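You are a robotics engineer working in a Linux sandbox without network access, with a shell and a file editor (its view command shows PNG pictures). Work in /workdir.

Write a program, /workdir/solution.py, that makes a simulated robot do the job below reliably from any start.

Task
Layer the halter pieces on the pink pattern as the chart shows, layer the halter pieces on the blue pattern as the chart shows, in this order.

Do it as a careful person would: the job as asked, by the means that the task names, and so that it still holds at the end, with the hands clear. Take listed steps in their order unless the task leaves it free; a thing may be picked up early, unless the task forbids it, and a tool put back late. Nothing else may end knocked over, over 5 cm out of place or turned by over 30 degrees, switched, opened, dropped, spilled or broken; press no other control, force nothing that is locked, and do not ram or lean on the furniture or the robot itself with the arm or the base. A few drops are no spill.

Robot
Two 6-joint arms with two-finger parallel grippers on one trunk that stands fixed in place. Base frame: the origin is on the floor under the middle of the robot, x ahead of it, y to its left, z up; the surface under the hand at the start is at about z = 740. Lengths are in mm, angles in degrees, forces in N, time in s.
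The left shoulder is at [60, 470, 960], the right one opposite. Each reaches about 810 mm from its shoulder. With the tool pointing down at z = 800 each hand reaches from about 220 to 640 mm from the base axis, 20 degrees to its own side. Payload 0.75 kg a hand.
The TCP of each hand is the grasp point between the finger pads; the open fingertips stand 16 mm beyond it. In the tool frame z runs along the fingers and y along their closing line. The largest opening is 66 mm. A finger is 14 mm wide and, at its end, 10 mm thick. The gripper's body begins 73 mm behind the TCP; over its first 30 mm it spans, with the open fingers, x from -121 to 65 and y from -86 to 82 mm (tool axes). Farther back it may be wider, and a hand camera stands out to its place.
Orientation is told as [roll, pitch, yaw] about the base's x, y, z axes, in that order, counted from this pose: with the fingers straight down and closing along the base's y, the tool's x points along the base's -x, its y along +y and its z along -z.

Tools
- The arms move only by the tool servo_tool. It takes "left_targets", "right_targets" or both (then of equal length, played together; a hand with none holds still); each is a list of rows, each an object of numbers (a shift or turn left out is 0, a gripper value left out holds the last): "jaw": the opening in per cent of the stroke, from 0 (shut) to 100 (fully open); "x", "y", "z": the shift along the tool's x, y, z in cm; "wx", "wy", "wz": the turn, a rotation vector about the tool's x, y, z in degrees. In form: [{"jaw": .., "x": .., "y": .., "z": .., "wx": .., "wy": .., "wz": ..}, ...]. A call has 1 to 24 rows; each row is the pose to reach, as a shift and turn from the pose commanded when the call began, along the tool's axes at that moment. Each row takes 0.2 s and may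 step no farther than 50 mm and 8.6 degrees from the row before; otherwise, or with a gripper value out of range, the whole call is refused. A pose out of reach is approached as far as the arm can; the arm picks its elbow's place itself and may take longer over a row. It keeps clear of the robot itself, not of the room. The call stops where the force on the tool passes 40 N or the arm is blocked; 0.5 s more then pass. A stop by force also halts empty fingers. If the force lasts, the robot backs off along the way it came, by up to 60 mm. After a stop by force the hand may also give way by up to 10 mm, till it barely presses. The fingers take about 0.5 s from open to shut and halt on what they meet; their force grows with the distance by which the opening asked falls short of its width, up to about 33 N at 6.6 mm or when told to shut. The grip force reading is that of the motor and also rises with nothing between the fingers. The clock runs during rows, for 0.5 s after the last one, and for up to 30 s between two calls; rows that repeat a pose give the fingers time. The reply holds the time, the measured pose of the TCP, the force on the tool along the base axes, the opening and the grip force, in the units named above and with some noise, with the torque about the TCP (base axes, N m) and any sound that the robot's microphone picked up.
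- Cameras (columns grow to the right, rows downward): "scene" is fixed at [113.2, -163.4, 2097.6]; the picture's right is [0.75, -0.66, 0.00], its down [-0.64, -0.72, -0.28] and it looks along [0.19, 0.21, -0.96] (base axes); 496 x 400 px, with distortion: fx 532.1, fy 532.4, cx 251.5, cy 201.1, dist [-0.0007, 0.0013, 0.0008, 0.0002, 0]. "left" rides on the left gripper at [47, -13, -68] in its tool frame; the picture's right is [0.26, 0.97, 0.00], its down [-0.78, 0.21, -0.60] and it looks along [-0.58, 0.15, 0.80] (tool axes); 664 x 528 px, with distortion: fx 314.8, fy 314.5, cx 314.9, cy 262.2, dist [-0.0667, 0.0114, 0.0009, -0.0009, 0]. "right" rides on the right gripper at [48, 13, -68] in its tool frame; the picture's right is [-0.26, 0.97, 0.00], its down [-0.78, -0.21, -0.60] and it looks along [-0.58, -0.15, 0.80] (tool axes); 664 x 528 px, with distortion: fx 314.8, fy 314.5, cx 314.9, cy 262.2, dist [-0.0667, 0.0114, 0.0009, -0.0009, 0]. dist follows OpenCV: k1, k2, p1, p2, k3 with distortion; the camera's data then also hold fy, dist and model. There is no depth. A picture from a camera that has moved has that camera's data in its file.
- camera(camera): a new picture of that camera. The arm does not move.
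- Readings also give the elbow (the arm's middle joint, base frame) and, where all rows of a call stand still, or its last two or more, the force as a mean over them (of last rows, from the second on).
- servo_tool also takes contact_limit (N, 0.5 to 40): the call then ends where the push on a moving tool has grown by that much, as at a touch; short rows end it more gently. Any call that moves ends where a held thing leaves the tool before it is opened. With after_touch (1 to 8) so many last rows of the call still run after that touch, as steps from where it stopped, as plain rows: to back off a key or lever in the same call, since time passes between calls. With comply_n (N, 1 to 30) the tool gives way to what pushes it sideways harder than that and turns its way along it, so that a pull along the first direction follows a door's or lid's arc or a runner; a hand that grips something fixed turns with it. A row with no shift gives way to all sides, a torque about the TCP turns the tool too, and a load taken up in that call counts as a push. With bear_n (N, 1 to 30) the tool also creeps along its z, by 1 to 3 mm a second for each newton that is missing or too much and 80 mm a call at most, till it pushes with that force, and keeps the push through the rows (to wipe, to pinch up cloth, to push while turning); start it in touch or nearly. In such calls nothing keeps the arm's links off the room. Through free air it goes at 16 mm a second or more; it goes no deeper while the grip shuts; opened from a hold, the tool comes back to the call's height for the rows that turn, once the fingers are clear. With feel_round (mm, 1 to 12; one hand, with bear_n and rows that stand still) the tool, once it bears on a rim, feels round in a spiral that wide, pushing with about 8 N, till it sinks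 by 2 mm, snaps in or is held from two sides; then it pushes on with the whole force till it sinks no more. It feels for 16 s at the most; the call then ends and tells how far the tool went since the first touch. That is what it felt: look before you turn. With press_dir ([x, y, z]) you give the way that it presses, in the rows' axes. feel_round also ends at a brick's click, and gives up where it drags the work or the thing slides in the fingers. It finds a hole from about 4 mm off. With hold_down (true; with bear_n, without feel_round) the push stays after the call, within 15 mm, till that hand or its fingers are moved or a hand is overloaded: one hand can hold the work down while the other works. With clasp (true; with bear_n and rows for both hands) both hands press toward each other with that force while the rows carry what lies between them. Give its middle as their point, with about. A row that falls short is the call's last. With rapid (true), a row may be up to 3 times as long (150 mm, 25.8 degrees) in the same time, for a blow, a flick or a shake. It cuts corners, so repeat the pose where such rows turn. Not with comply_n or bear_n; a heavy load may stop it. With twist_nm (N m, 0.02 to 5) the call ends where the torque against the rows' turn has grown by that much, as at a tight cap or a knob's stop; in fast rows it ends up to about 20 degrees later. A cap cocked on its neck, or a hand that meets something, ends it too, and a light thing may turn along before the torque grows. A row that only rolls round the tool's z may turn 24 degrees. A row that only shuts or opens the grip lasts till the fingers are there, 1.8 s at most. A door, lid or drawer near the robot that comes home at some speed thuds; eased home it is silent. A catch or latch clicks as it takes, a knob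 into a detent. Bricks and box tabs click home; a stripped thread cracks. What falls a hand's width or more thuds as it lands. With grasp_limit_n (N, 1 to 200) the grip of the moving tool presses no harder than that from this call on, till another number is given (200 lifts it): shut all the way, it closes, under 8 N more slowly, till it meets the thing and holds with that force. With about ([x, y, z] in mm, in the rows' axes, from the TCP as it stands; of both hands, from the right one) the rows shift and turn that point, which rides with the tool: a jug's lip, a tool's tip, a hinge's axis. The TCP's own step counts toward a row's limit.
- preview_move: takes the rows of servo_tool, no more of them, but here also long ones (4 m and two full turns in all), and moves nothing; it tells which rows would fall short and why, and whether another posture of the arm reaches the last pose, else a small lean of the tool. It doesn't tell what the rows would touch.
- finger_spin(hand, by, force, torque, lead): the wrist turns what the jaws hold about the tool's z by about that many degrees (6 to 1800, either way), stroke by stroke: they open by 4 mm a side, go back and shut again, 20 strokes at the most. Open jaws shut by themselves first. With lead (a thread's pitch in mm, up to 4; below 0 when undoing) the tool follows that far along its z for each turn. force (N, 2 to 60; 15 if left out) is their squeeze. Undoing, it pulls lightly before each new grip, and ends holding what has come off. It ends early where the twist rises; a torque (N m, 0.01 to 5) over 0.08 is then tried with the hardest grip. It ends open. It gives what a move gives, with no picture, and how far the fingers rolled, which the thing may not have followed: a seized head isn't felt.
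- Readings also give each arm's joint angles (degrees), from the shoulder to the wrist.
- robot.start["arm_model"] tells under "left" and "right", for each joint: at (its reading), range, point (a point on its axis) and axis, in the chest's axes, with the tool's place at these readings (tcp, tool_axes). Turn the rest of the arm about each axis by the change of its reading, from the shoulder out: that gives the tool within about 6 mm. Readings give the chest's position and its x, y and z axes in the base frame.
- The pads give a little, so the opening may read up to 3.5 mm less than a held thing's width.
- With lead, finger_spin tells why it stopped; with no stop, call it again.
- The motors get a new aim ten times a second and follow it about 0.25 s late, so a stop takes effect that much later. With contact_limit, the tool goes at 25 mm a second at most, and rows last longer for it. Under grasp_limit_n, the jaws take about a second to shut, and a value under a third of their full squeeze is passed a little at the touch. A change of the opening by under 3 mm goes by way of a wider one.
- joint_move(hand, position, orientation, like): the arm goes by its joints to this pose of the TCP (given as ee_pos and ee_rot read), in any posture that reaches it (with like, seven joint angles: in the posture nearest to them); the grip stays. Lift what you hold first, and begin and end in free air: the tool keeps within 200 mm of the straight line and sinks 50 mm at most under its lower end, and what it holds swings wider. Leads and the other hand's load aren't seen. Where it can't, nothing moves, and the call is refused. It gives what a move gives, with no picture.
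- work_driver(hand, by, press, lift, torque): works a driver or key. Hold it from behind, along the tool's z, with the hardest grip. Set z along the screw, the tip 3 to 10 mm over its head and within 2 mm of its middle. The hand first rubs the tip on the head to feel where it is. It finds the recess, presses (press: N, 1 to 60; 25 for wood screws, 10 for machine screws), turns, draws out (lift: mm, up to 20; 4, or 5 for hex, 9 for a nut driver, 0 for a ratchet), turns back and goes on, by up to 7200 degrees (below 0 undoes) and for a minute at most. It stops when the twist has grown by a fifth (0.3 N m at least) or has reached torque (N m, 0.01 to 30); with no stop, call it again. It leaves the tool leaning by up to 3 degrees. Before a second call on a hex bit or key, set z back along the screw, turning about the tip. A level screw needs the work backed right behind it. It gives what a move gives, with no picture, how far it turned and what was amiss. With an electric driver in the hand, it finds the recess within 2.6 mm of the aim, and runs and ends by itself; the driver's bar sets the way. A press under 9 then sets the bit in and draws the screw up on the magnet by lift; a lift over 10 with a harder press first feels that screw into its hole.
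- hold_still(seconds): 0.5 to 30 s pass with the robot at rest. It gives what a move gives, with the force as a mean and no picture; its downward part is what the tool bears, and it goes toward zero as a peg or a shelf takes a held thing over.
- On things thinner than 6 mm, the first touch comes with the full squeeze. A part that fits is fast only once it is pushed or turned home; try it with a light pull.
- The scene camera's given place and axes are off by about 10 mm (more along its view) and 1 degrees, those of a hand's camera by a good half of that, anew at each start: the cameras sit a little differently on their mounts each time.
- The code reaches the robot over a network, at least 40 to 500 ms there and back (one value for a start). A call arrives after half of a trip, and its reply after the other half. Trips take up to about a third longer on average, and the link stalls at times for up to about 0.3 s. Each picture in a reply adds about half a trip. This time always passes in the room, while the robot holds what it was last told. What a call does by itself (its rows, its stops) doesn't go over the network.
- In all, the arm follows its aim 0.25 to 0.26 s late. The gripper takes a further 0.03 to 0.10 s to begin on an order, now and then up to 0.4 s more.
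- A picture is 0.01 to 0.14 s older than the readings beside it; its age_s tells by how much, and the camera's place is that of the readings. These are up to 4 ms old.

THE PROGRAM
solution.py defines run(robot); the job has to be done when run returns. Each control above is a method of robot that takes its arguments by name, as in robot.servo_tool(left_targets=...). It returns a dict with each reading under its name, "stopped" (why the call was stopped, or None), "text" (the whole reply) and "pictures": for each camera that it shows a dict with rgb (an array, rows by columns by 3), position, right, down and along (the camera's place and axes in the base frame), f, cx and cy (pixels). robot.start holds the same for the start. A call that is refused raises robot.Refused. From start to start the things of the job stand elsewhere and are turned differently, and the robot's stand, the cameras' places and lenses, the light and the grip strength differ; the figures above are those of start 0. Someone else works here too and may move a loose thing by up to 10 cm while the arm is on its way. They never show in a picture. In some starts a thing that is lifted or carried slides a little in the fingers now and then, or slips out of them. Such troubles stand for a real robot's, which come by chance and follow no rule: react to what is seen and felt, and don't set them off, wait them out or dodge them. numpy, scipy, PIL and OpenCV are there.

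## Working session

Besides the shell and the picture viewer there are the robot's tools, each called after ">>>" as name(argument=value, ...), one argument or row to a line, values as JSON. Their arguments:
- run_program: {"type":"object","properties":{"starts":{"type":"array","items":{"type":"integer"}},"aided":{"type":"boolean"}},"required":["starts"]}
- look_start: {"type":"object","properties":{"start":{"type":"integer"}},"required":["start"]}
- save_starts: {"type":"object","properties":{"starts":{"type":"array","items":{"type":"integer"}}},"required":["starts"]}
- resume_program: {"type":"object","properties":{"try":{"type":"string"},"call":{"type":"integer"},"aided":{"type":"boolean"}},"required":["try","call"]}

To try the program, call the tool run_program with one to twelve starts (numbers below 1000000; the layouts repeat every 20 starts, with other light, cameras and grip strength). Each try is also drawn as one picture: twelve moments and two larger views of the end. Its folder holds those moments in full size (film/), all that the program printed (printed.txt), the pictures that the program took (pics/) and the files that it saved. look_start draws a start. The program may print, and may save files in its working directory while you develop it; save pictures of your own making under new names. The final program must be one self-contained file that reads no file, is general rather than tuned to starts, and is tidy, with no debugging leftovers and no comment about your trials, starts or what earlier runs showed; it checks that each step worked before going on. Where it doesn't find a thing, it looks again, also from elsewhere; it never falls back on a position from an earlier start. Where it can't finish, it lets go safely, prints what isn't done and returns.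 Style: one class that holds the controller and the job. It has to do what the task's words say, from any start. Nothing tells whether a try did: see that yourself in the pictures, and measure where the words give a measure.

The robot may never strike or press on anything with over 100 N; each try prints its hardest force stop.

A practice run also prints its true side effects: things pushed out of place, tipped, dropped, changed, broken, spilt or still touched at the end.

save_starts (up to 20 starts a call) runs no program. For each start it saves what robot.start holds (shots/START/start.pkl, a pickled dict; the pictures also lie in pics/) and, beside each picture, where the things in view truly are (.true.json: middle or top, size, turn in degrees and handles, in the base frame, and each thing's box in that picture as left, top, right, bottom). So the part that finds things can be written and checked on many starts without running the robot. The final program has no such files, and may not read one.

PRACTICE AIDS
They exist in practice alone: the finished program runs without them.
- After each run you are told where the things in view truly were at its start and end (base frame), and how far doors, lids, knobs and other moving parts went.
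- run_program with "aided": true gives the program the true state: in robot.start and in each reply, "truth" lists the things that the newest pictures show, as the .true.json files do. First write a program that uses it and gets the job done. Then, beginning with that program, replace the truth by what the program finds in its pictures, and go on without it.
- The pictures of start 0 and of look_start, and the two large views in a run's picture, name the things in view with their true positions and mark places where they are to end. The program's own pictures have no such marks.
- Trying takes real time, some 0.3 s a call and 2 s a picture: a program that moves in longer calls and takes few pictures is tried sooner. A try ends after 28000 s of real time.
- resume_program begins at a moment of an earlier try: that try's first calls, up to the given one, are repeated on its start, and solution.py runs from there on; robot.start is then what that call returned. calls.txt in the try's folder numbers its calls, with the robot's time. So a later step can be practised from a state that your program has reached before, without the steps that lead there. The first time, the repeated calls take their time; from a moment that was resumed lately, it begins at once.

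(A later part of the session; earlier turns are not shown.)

View /workdir/tmp/a.png

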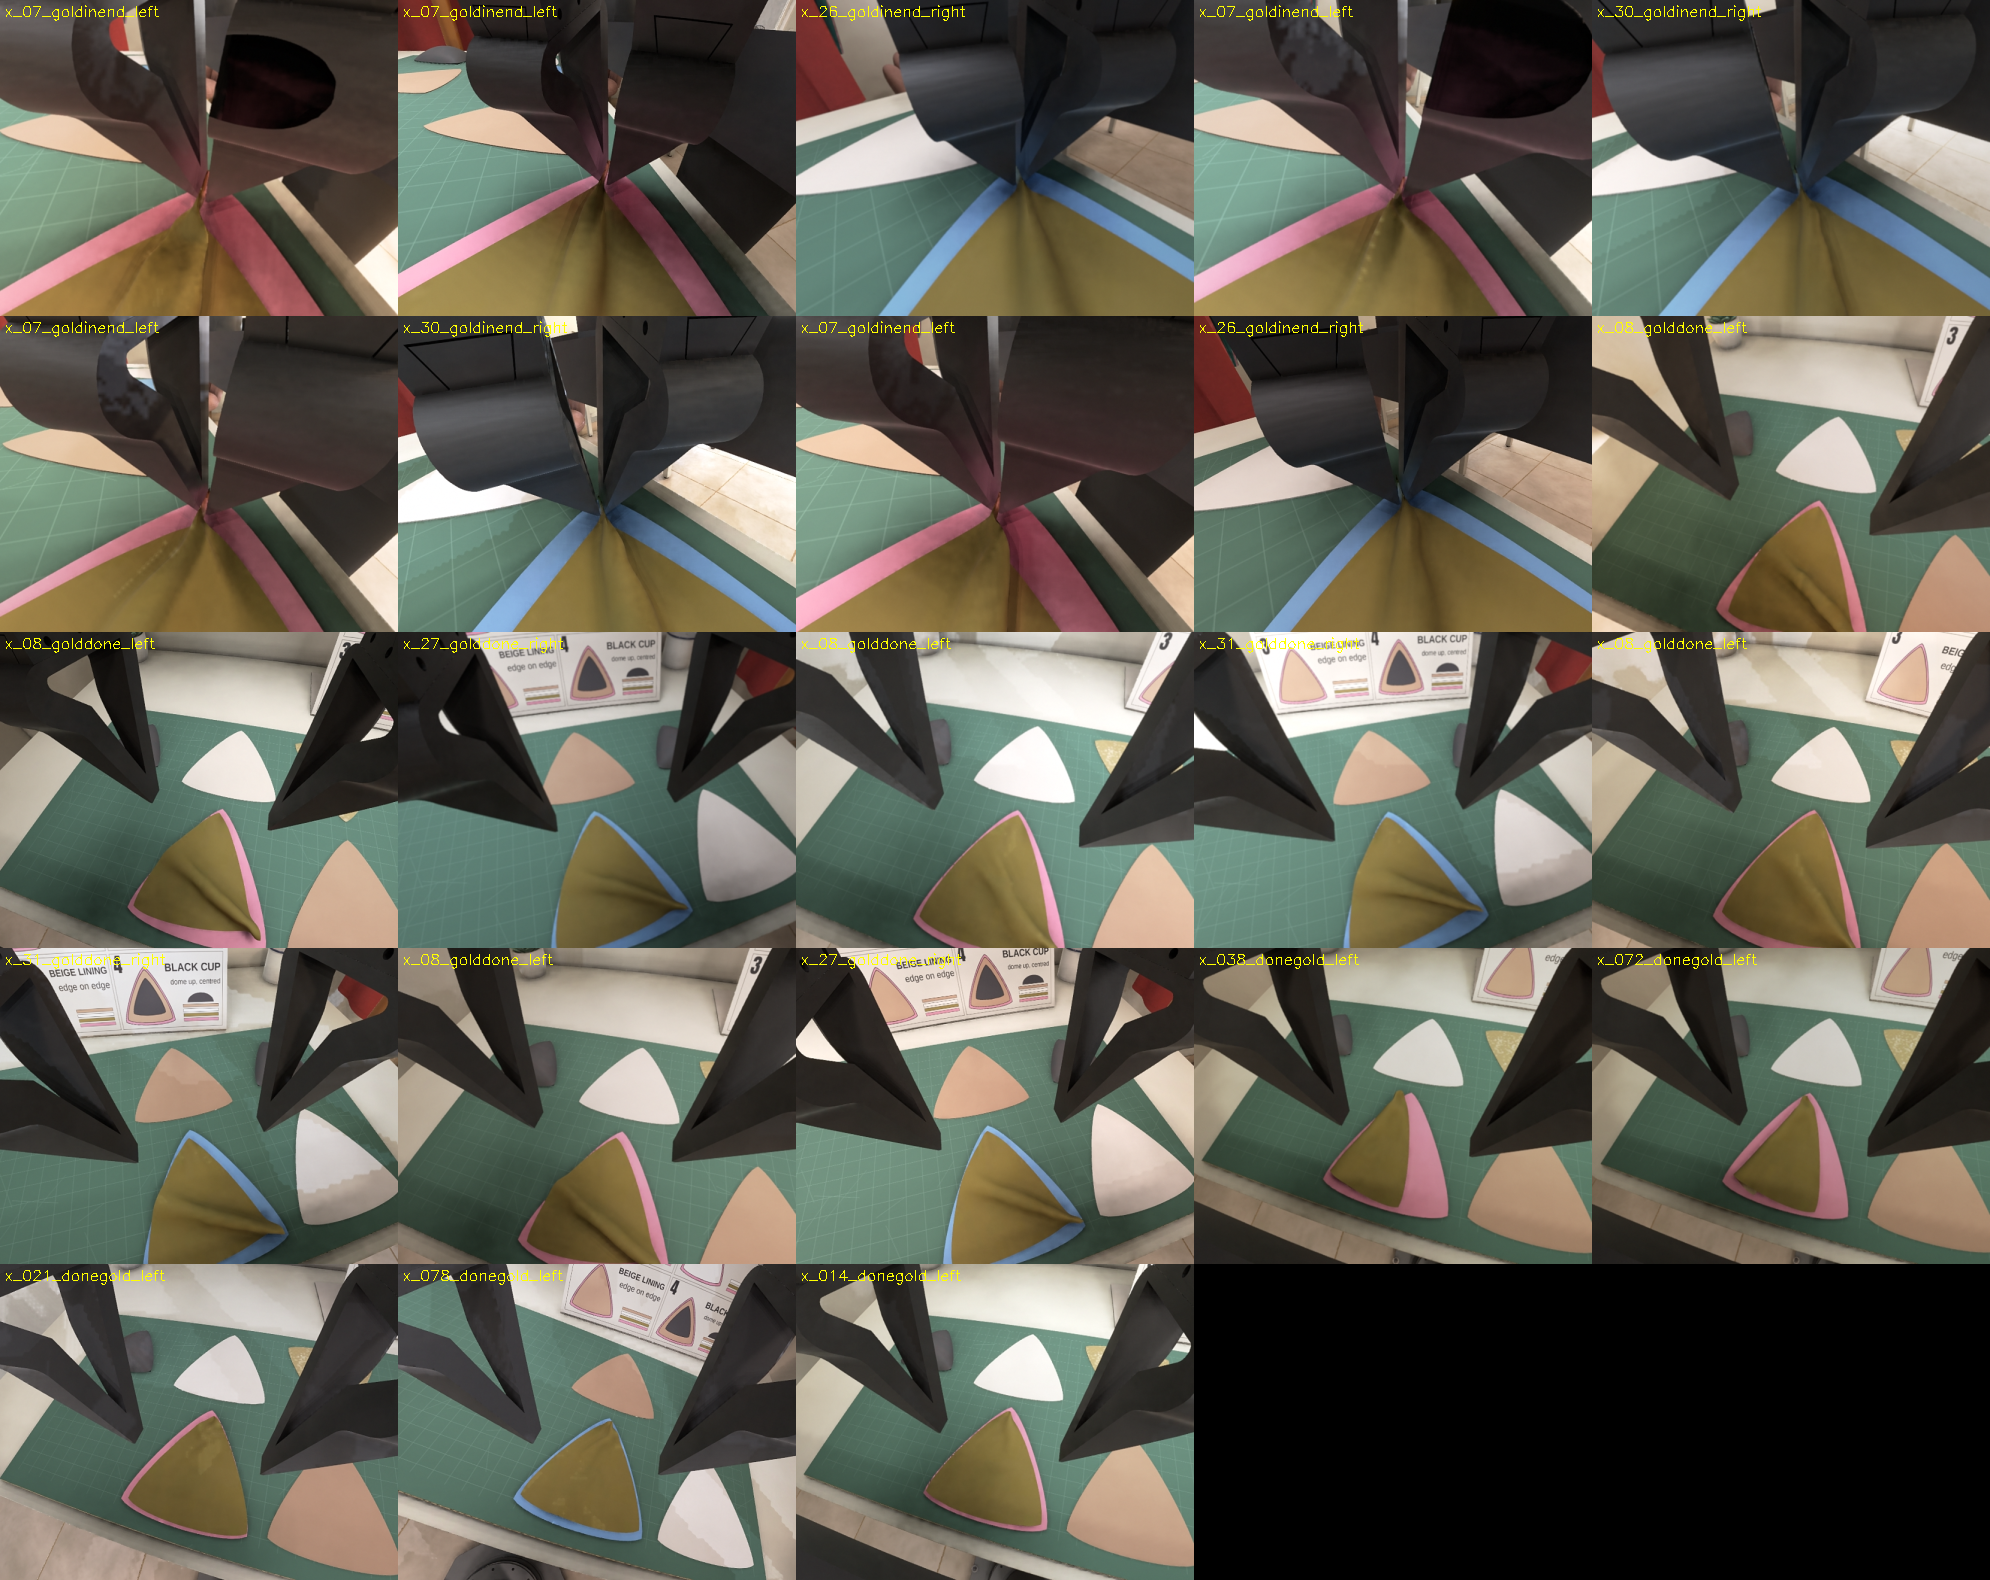

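```bash
cd /workdir && for n in 1 3 4 5 6 8 9 10; do grep -e '^PINCH' -e '^RESULT' -e '====' -e ' h [0-9]' runs/018_start$n/log.txt | cut -c1-110 | awk -v n=$n '/=====/{printf "\n%s %s %s: ", n, $2, $3} / h [0-9]/{printf "h%s ", $3} /^PINCH/{printf "k%s ", $2} /^RESULT/{printf "[%s top %s] ", $2, $NF}'; done; echo; sed -n 1,60p dev/sim/cloth.py | cut -c1-200
```

```text
1 pink gold: k0 [flipped top 753.0] h14 k2 [golddone top 774.0] 
1 pink mesh: h50 k2 [meshgate top 772.0] 
3 pink gold: k0 [flipped top 775.0] 
3 pink mesh: h50 k1 [meshgate top 774.0] 
3 pink lining: h40 k1 [liningdone top 779.0] 
3 blue gold: k0 [flipped top 754.0] h40 
3 blue mesh: h20 k0 [meshgate top 768.0] 
3 blue lining: h50 k1 [lininggate top 767.0] 
4 pink gold: k0 [flipped top 758.0] h40 k2 [golddone top 773.0] 
4 pink mesh: h50 k1 [meshgate top 773.0] 
4 pink lining: h40 k1 [liningdone top 775.0] 
4 blue gold: k0 [flipped top 754.0] h14 k2 [golddone top 771.0] 
4 blue mesh: h14 k1 [meshdone top 777.0] 
4 blue lining: h50 k1 [lininggate top 754.0] h14 k2 [liningdone top 774.0] 
5 pink gold: k0 [flipped top 759.0] h40 k2 [golddone top 769.0] 
5 pink mesh: h50 k1 [meshgate top 773.0] 
5 pink lining: h50 k0 [lininggate top 755.0] h40 k1 [liningdone top 774.0] 
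5 blue gold: k0 [flipped top 754.0] h40 k2 [golddone top 771.0] 
5 blue mesh: h14 k1 [meshdone top 778.0] 
5 blue lining: h50 k1 [lininggate top 774.0] 
6 pink gold: k0 [flipped top 763.0] 
6 pink mesh: h50 k1 [meshgate top 777.0] 
6 pink lining: h50 k0 [lininggate top 758.0] h40 k1 [liningdone top 762.0] 
6 blue gold: k0 [flipped top 774.0] 
8 pink gold: k0 [flipped top 753.0] h14 k2 [golddone top 771.0] 
8 pink mesh: h20 k2 [meshgate top 758.0] h14 k1 [meshdone top 769.0] 
8 pink lining: h40 k1 [liningdone top 772.0] 
8 blue gold: k0 [flipped top 754.0] h40 k2 [golddone top 771.0] 
8 blue mesh: h20 k0 [meshgate top 774.0] 
8 blue lining: h50 
9 pink gold: k0 [flipped top 753.0] h40 k2 [golddone top 774.0] 
9 pink mesh: h20 k1 [meshgate top 771.0] 
9 pink lining: h14 k1 [liningdone top 782.0] 
9 blue gold: k0 [flipped top 754.0] h40 k2 [golddone top 771.0] 
9 blue mesh: h14 k1 [meshdone top 779.0] 
9 blue lining: h20 
10 pink gold: k0 [flipped top 761.0] 
10 pink mesh: h50 k1 [meshgate top 778.0] 
10 pink lining: h14 k1 [liningdone top 768.0] 
10 blue gold: k0 [flipped top 753.0] h40 k2 [golddone top 771.0] 
10 blue mesh: h50 k0 [meshgate top 780.0] 
10 blue lining: h20 k1 [lininggate top 767.0] 
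import numpy as np, sys, cv2
sys.path.insert(0,'/workdir/dev')
from core import OUTLINE, rim, rotation
from scipy.spatial import Delaunay
from scipy import sparse
F=np.float32
def mesh(h=11.0, seed=0):
    rng=np.random.default_rng(seed); n=len(OUTLINE); ci=[0,11,n-11,n]; O=np.vstack([OUTLINE,OUTLINE[:1]]); B=[]
    for a,b in zip(ci[:-1],ci[1:]):
        P=O[a:b+1]; r=np.r_[0,np.cumsum(np.linalg.norm(np.diff(P,axis=0),axis=1))]; t=np.linspace(0,r[-1],int(round(r[-1]/(h*0.85)))+1)[:-1]
        B.append(np.c_[np.interp(t,r,P[:,0]),np.interp(t,r,P[:,1])])
    B=np.vstack(B); I=np.array([[(i+0.5*(j%2))*h,j*h*0.866] for i in range(-12,12) for j in range(-12,12)])
    a=rng.uniform(0,np.pi); I=(I+rng.uniform(0,h,2))@np.array([[np.cos(a),np.sin(a)],[-np.sin(a),np.cos(a)]])
    I=np.array([p for p in I if cv2.pointPolygonTest(OUTLINE.astype(F),tuple(map(float,p)),True)>0.55*h])
    V=np.vstack([B,I])
    for k in range(8):
        T=Delaunay(V).simplices; A=area(V,T); T=T[np.abs(A)>3]
        E=np.unique(np.sort(np.vstack([T[:,[0,1]],T[:,[1,2]],T[:,[2,0]]]),1),axis=0)
        if k<7:
            S=np.zeros_like(V); c=np.zeros(len(V))
            for p,q in (E.T,E.T[::-1]): np.add.at(S,p,V[q]); np.add.at(c,p,1)
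            V[len(B):]=(S/c[:,None])[len(B):]
    T=np.where((area(V,T)>0)[:,None],T,T[:,::-1])
    return V,T,E,len(B)
def area(V,T):
    a,b=V[T[:,1]]-V[T[:,0]],V[T[:,2]]-V[T[:,0]]; return (a[:,0]*b[:,1]-a[:,1]*b[:,0])/2
def bending(V,T,tip):
    d={}; K=np.zeros((len(V),)*2); A=area(V,T)
    for t,tri in enumerate(T):
        for i in range(3): d.setdefault(tuple(sorted((tri[i],tri[(i+1)%3]))),[]).append((t,tri[(i+2)%3]))
    def cot(a,b): return a@b/abs(a[0]*b[1]-a[1]*b[0])
    for (i,j),o in d.items():
        if len(o)<2: continue
        (t0,k),(t1,l)=o; e0=V[j]-V[i]
        c01,c02,c03,c04=cot(e0,V[k]-V[i]),cot(e0,V[l]-V[i]),cot(-e0,V[k]-V[j]),cot(-e0,V[l]-V[j])
        v=np.array([c03+c04,c01+c02,-c01-c03,-c02-c04]); ix=[i,j,k,l]; K[np.ix_(ix,ix)]+=np.outer(v,v)/(A[t0]+A[t1])*(1+tip*np.exp(-(np.linalg.norm((V[i]+V[j])/2-[75,0])/28)**2))
    return K
G=9810.
class Cloth:
    """x: (n, 3, batch). Lb: bending length; apex +x."""
    def __init__(s,Lb,mu,h=11.0,seed=0,air=1.5,c=9000.,dt=5e-4,tip=3):
        s.V,s.T,s.E,s.nb=mesh(h,seed); n=len(s.V); s.Lb=np.asarray(Lb,float); s.B=len(s.Lb); s.mu=np.broadcast_to(mu,s.B).astype(F); s.dt=dt; s.air=air
        m=area(s.V,s.T).sum()/n
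        s.K=sparse.csr_matrix((bending(s.V,s.T,tip)/m).astype(F)); s.kb=(G*s.Lb**3).astype(F)
        ne=len(s.E); s.D=sparse.csr_matrix((np.r_[np.ones(ne),-np.ones(ne)].astype(F),(np.r_[np.arange(ne),np.arange(ne)],s.E.T.ravel()))); s.Dt=s.D.T.tocsr()
        s.L=np.linalg.norm(s.D@s.V,axis=1).astype(F)[:,None]; s.ks=F(c*c/m)
        s.x=np.zeros((n,3,s.B),F); s.x[:,:2]=s.V[:,:,None]; s.v=s.x*0; s.held=np.zeros((n,s.B),bool); s.prev=None
        s.corners=[int(np.argmin(np.linalg.norm(s.V-p,axis=1))) for p in ([-63,73],[-63,-73],[-75,0],[75,0])]; s.floor=None
    def step(s):
        n=len(s.V); X=s.x.reshape(n,-1); e=(s.D@X).reshape(-1,3,s.B); l=np.sqrt((e*e).sum(1))
        if s.prev is None: s.prev=l
        f=s.ks*((l-s.L)+F(0.25)*(l-s.prev))/l; s.prev=l
        a=(s.Dt@(e*f[:,None]).reshape(len(e),-1)).reshape(n,3,-1)+(s.K@(X+F(1e-4)*s.v.reshape(n,-1))).reshape(n,3,-1)*s.kb
        v=s.v; v*=F(1-s.air*s.dt); v-=a*F(s.dt); v[:,2]-=F(G*s.dt)
        j=np.maximum(-(s.x[:,2]/F(s.dt)+v[:,2]),0); v[:,2]+=j
        t=np.sqrt(v[:,0]**2+v[:,1]**2)+F(1e-6); k=np.maximum(1-s.mu*j/t,0); v[:,0]*=k; v[:,1]*=k
        s.x+=v*F(s.dt)
    def pinch(s,at,yaw,tilt,half=7.0,fold=55):
        """at (B,2); yaw, tilt (B,) in degrees"""
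        s.pose=np.c_[at,np.zeros(s.B),yaw,tilt,np.zeros(s.B)].astype(float); R=axes(s.pose); N=int(0.5/s.dt)
```

```bash
cd /workdir && ls runs/021_start1 | grep png | tr '\n' ' '; echo; ls runs/020_start3 | grep png | tr '\n' ' '; echo; sed -n 1,200p dev/e17.py | cut -c1-250; ls runs/022_start1/film | head -20
```

```text
film.png x_00_pink_left.png x_01_blue_right.png x_02_gold_left.png x_03_Y2_scene.png x_04_Y2b_scene.png x_05_gold0_left.png x_06_gold0_right.png x_07_gold3_left.png x_08_gold3_right.png x_09_Y1_scene.png x_10_gold0_left.png x_11_gold0_right.png x_12_gold1_left.png x_13_gold1_right.png x_14_gold2_left.png x_15_gold2_right.png x_16_gold3_left.png x_17_gold3_right.png x_18_golddone_left.png x_19_mesh_left.png x_20_mesh0_left.png x_21_mesh0_right.png x_22_mesh1_left.png x_23_mesh1_right.png x_24_mesh2_left.png x_25_mesh2_right.png x_26_mesh3_left.png x_27_mesh3_right.png x_28_meshdone_left.png x_29_lining_left.png x_30_lining0_left.png x_31_lining0_right.png x_32_lining1_left.png x_33_lining1_right.png x_34_lining2_left.png x_35_lining2_right.png x_36_lining3_left.png x_37_lining3_right.png x_38_liningdone_left.png x_39_gold_right.png x_40_Y2_scene.png x_41_Y2b_scene.png x_42_gold0_right.png x_43_gold0_left.png x_44_gold3_right.png x_45_gold3_left.png x_46_Y1_scene.png x_47_gold0_right.png x_48_gold0_left.png x_49_gold1_right.png x_50_gold1_left.png x_51_gold2_right.png x_52_gold2_left.png x_53_gold3_right.png x_54_gold3_left.png x_55_golddone_right.png x_56_mesh_right.png x_57_mesh0_right.png x_58_mesh0_left.png x_59_mesh1_right.png x_60_mesh1_left.png x_61_mesh2_right.png x_62_mesh2_left.png x_63_mesh3_right.png x_64_mesh3_left.png x_65_meshdone_right.png x_66_lining_right.png x_67_lining0_right.png x_68_lining0_left.png x_69_lining1_right.png x_70_lining1_left.png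 x_71_lining2_right.png x_72_lining2_left.png x_73_lining3_right.png x_74_lining3_left.png x_75_liningdone_right.png 
film.png x_00_gold_left.png x_01_golda_right.png x_02_goldb_right.png x_03_golds165_right.png x_04_golds100_right.png x_05_golds165_right.png x_06_goldd_right.png x_07_golddone_left.png x_08_lining_left.png x_09_lininga_right.png x_10_liningb_right.png x_11_linings165_right.png x_12_linings100_right.png x_13_linings165_right.png x_14_liningd_right.png x_15_liningdone_left.png x_16_gold_right.png x_17_golda_left.png x_18_goldb_left.png x_19_golds165_left.png x_20_golds100_left.png x_21_golds165_left.png x_22_goldd_left.png x_23_golddone_right.png x_24_lining_right.png 
def experiment(robot):
    import traceback
    s = X(Spy(robot)); rng = np.random.default_rng(int(robot.start['pictures']['left']['rgb'].sum()))
    home = lambda a: travel(s, a, np.r_[s.aimed(a)[0][:2], 930, a.turn], [330, 400*a.side, 930], rest=0)
    for n, pat in enumerate(('pink', 'blue')):
        arm = s.arms[HANDS[n]]; P = np.array(s.T(pat)['centre'][:2]); s.calib(arm, P + [60, 60*(1 - 2*n)]); s.move(arm, raised(P + [25, 0], 900), tool_axes(0)); arm.turn = np.zeros(3)
        arm.off = top(s, arm, pat, P, 753, pat)[:2] - P; print('off', arm.off); home(arm)
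    for n, pat in enumerate(('pink', 'blue')):
        P = np.array(s.T(pat)['centre'][:2]); floor = 753
        for name in ('gold', 'mesh', 'lining'):
            arm, eye = s.arms[HANDS[n]], s.arms[HANDS[1 - n]]; flip = name == 'gold'; near = np.array(s.T(name, n)['centre'][:2])
            if not list(pinch_pose(s, arm, near + [-85 if flip else 85, 0], 0.0)): arm, eye = eye, arm
            pp = np.r_[P + arm.off, 0]; y0 = pp[1]; h = arm.name
            try:
                pose = top(s, arm, name, near, 751, name); g, st = pinch(s, arm, pose, flip); u = U(pose[2]); yw, t0 = arm.turn[:2]
                travel(s, arm, *[np.r_[g - u*a, 750 + b, yw, t0*f] for a, b, f in ((15, 35, 1), (40, 85, .7), (60, 165, .3))], step=14, rest=0)
                for i, var in enumerate(rng.permutation(['Y1', 'Y2']) if flip else ['U']):
                    out = f'LAY {pat} {name} {h[0]} {var}'; W = lambda: f' {width(s, arm, name)}'
                    if i: travel(s, arm, [e[0] - 20, y0, 820, 0, D(20)], [e[0] - 30, y0, 915], step=14, rest=0)
                    if var == 'U':
                        travel(s, arm, [235, y0, 912], step=20, rest=0); travel(s, arm, [200, y0, 878], [100, y0, 878], step=10); out += W()
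                    elif var == 'Y1':
                        travel(s, arm, [215, y0, 912], step=20, rest=0); travel(s, arm, [180, y0, 890], [150, y0, 874], [15, y0, 874], step=10); out += W(); s.snap('scene', 'Y1')
                    else:
                        sd = arm.side; yi = y0 + 50*sd; Y = -sd*np.pi
                        travel(s, arm, [235, yi, 912, Y], step=20, rest=0); travel(s, arm, [200, yi, 878, Y], [70, yi, 878, Y], step=10); out += W(); s.snap('scene', 'Y2')
                        travel(s, arm, *[[105 - 60*np.cos(a), yi - sd*(25 + 60*np.sin(a) - 25*np.cos(a)), 874, Y + sd*a] for a in D(np.array([30, 60, 90, 120, 150, 180]))], step=10); out += W(); s.snap('scene', 'Y2b')
                    t1 = D(22) if flip else max(t0, D(-12)); xe = pp[0] + (1 if flip else 75 - st - 1); hz = 26 if flip else 9
                    travel(s, arm, [165, y0, 876], [205, y0, 850], step=10, rest=1); out += W()
                    travel(s, eye, [pp[0] - 74, y0 - 152*arm.side, 941, 0, 0, arm.side*D(35)], rest=1)
                    if flip: e = np.array([max(xe - 45, 235), y0, floor + hz + 5]); travel(s, arm, [222, y0, 810, 0, t1], np.r_[e, 0, t1], step=9)
                    else: e = np.array([xe - 45, y0, floor + hz]); travel(s, arm, [max(235, xe - 150), y0, 805], [xe - 85, y0, 780, 0, t1], np.r_[e, 0, t1], step=9)
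                    side = rng.choice([-12, 0, 12])
                    for k, (rem, dy) in enumerate(((None, 0), (25, side), (10, 0), (0, 0))):
                        if flip and not i and k in (1, 2): continue
                        if k: e = np.array([xe - rem, y0 + dy, floor + hz - (0 if flip or rem else 4)]); travel(s, arm, np.r_[e, 0, t1], step=5, rest=2)
                        vs = [s.look(arm), s.look(eye)]; s.save(vs[0].picture, h, f'{name}{k}'); s.save(vs[1].picture, eye.name, f'{name}{k}')
                        pickle.dump(dict(views=[(v.picture, v.place, v.axes, v.on_grid) for v in vs], truth=s.robot.truth, tip=s.tip_pose(arm), P=P, offs=[arm.off, eye.off], floor=floor, name=name, st=st), open(f'w_{s.n-1:02d}_{pat}_{name}{i}{k}.pkl'
                    t = min((x for x in s.robot.truth if name in x['name']), key=lambda x: np.linalg.norm(np.array(x['centre'][:2]) - P)); q = np.array(t['corners'])
                    print(out, '| w', int(np.ptp(q[:, 1])), 'c', np.array(t['centre'][:2]) - P + [17, 0], 'dy', side, 'o', s.state[h + '_opening']); home(eye)
                s.grip(arm, [45]); travel(s, arm, np.r_[e + [25 if flip else 6, 0, 45], 0, t1], step=12, rest=0)
                c = top(s, arm, name, P - [17, 0], floor + 1.4, name + 'done')
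                print('RESULT', c[:2] - pp[:2], 'ang', round(np.degrees(wrap(c[2])), 1), s.fit, 'all', [(np.array(x['centre'][:2]) - P + [17, 0]).astype(int).tolist() for x in s.robot.truth if 'piece' in x['name'] and np.linalg.norm(np.array(x['centr
            except Exception:
                print(traceback.format_exc()[-200:]); arm.aim = arm.q
                try: travel(s, arm, [260, s.aimed(arm)[0][1], 910, *arm.turn], [P[0] + 100, y0, 910]); s.grip(arm, [50]); home(eye)
                except Exception: print('lost'); return
            if arm.name != HANDS[n] or name == 'lining': home(arm)
            floor += 1.4
00_0s.png
01_32s.png
02_58s.png
03_84s.png
04_113s.png
05_143s.png
06_172s.png
07_223s.png
08_281s.png
09_356s.png
10_443s.png
11_531s.png
```

```bash
cd /workdir; ls; ls dev; ls runs | tail -30; wc -l dev/*.py
```

```text
dev
pics
runs
shots
solution.py
start0
tmp
core.py
crop.py
dbg.py
e1.py
e10.py
e11.py
e12.py
e13.py
e14.py
e15.py
e16.py
e17.py
e2.py
e3.py
e4.py
e5.py
e6.py
e7.py
e8.py
e9.py
fake.py
final.py
kin0.py
lib0.py
mk.sh
mont.py
p1.py
p2.py
p3.py
show.sh
sim
tab.py
vis0.py
wlib.py
xlib.py
ylib.py
018_start8
018_start9
019_start15
019_start3
019_start4
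019_start5
019_start6
019_start8
020_start3
020_start4
020_start5
020_start6
020_start8
020_start9
021_start0
021_start1
021_start15
021_start16
021_start2
021_start3
021_start4
021_start5
022_start0
022_start1
022_start12
022_start15
022_start16
022_start2
022_start3
022_start4
   445 dev/core.py
    11 dev/crop.py
    76 dev/dbg.py
    25 dev/e1.py
    60 dev/e10.py
    26 dev/e11.py
    24 dev/e12.py
    31 dev/e13.py
   111 dev/e14.py
    50 dev/e15.py
    37 dev/e16.py
    49 dev/e17.py
    32 dev/e2.py
    28 dev/e3.py
    30 dev/e4.py
    31 dev/e5.py
    48 dev/e6.py
    39 dev/e7.py
    24 dev/e8.py
    31 dev/e9.py
    69 dev/fake.py
  1071 dev/final.py
    23 dev/kin0.py
    50 dev/lib0.py
    12 dev/mont.py
   515 dev/p1.py
   197 dev/p2.py
   359 dev/p3.py
    12 dev/tab.py
    72 dev/vis0.py
    54 dev/wlib.py
   206 dev/xlib.py
    62 dev/ylib.py
  3910 total
```

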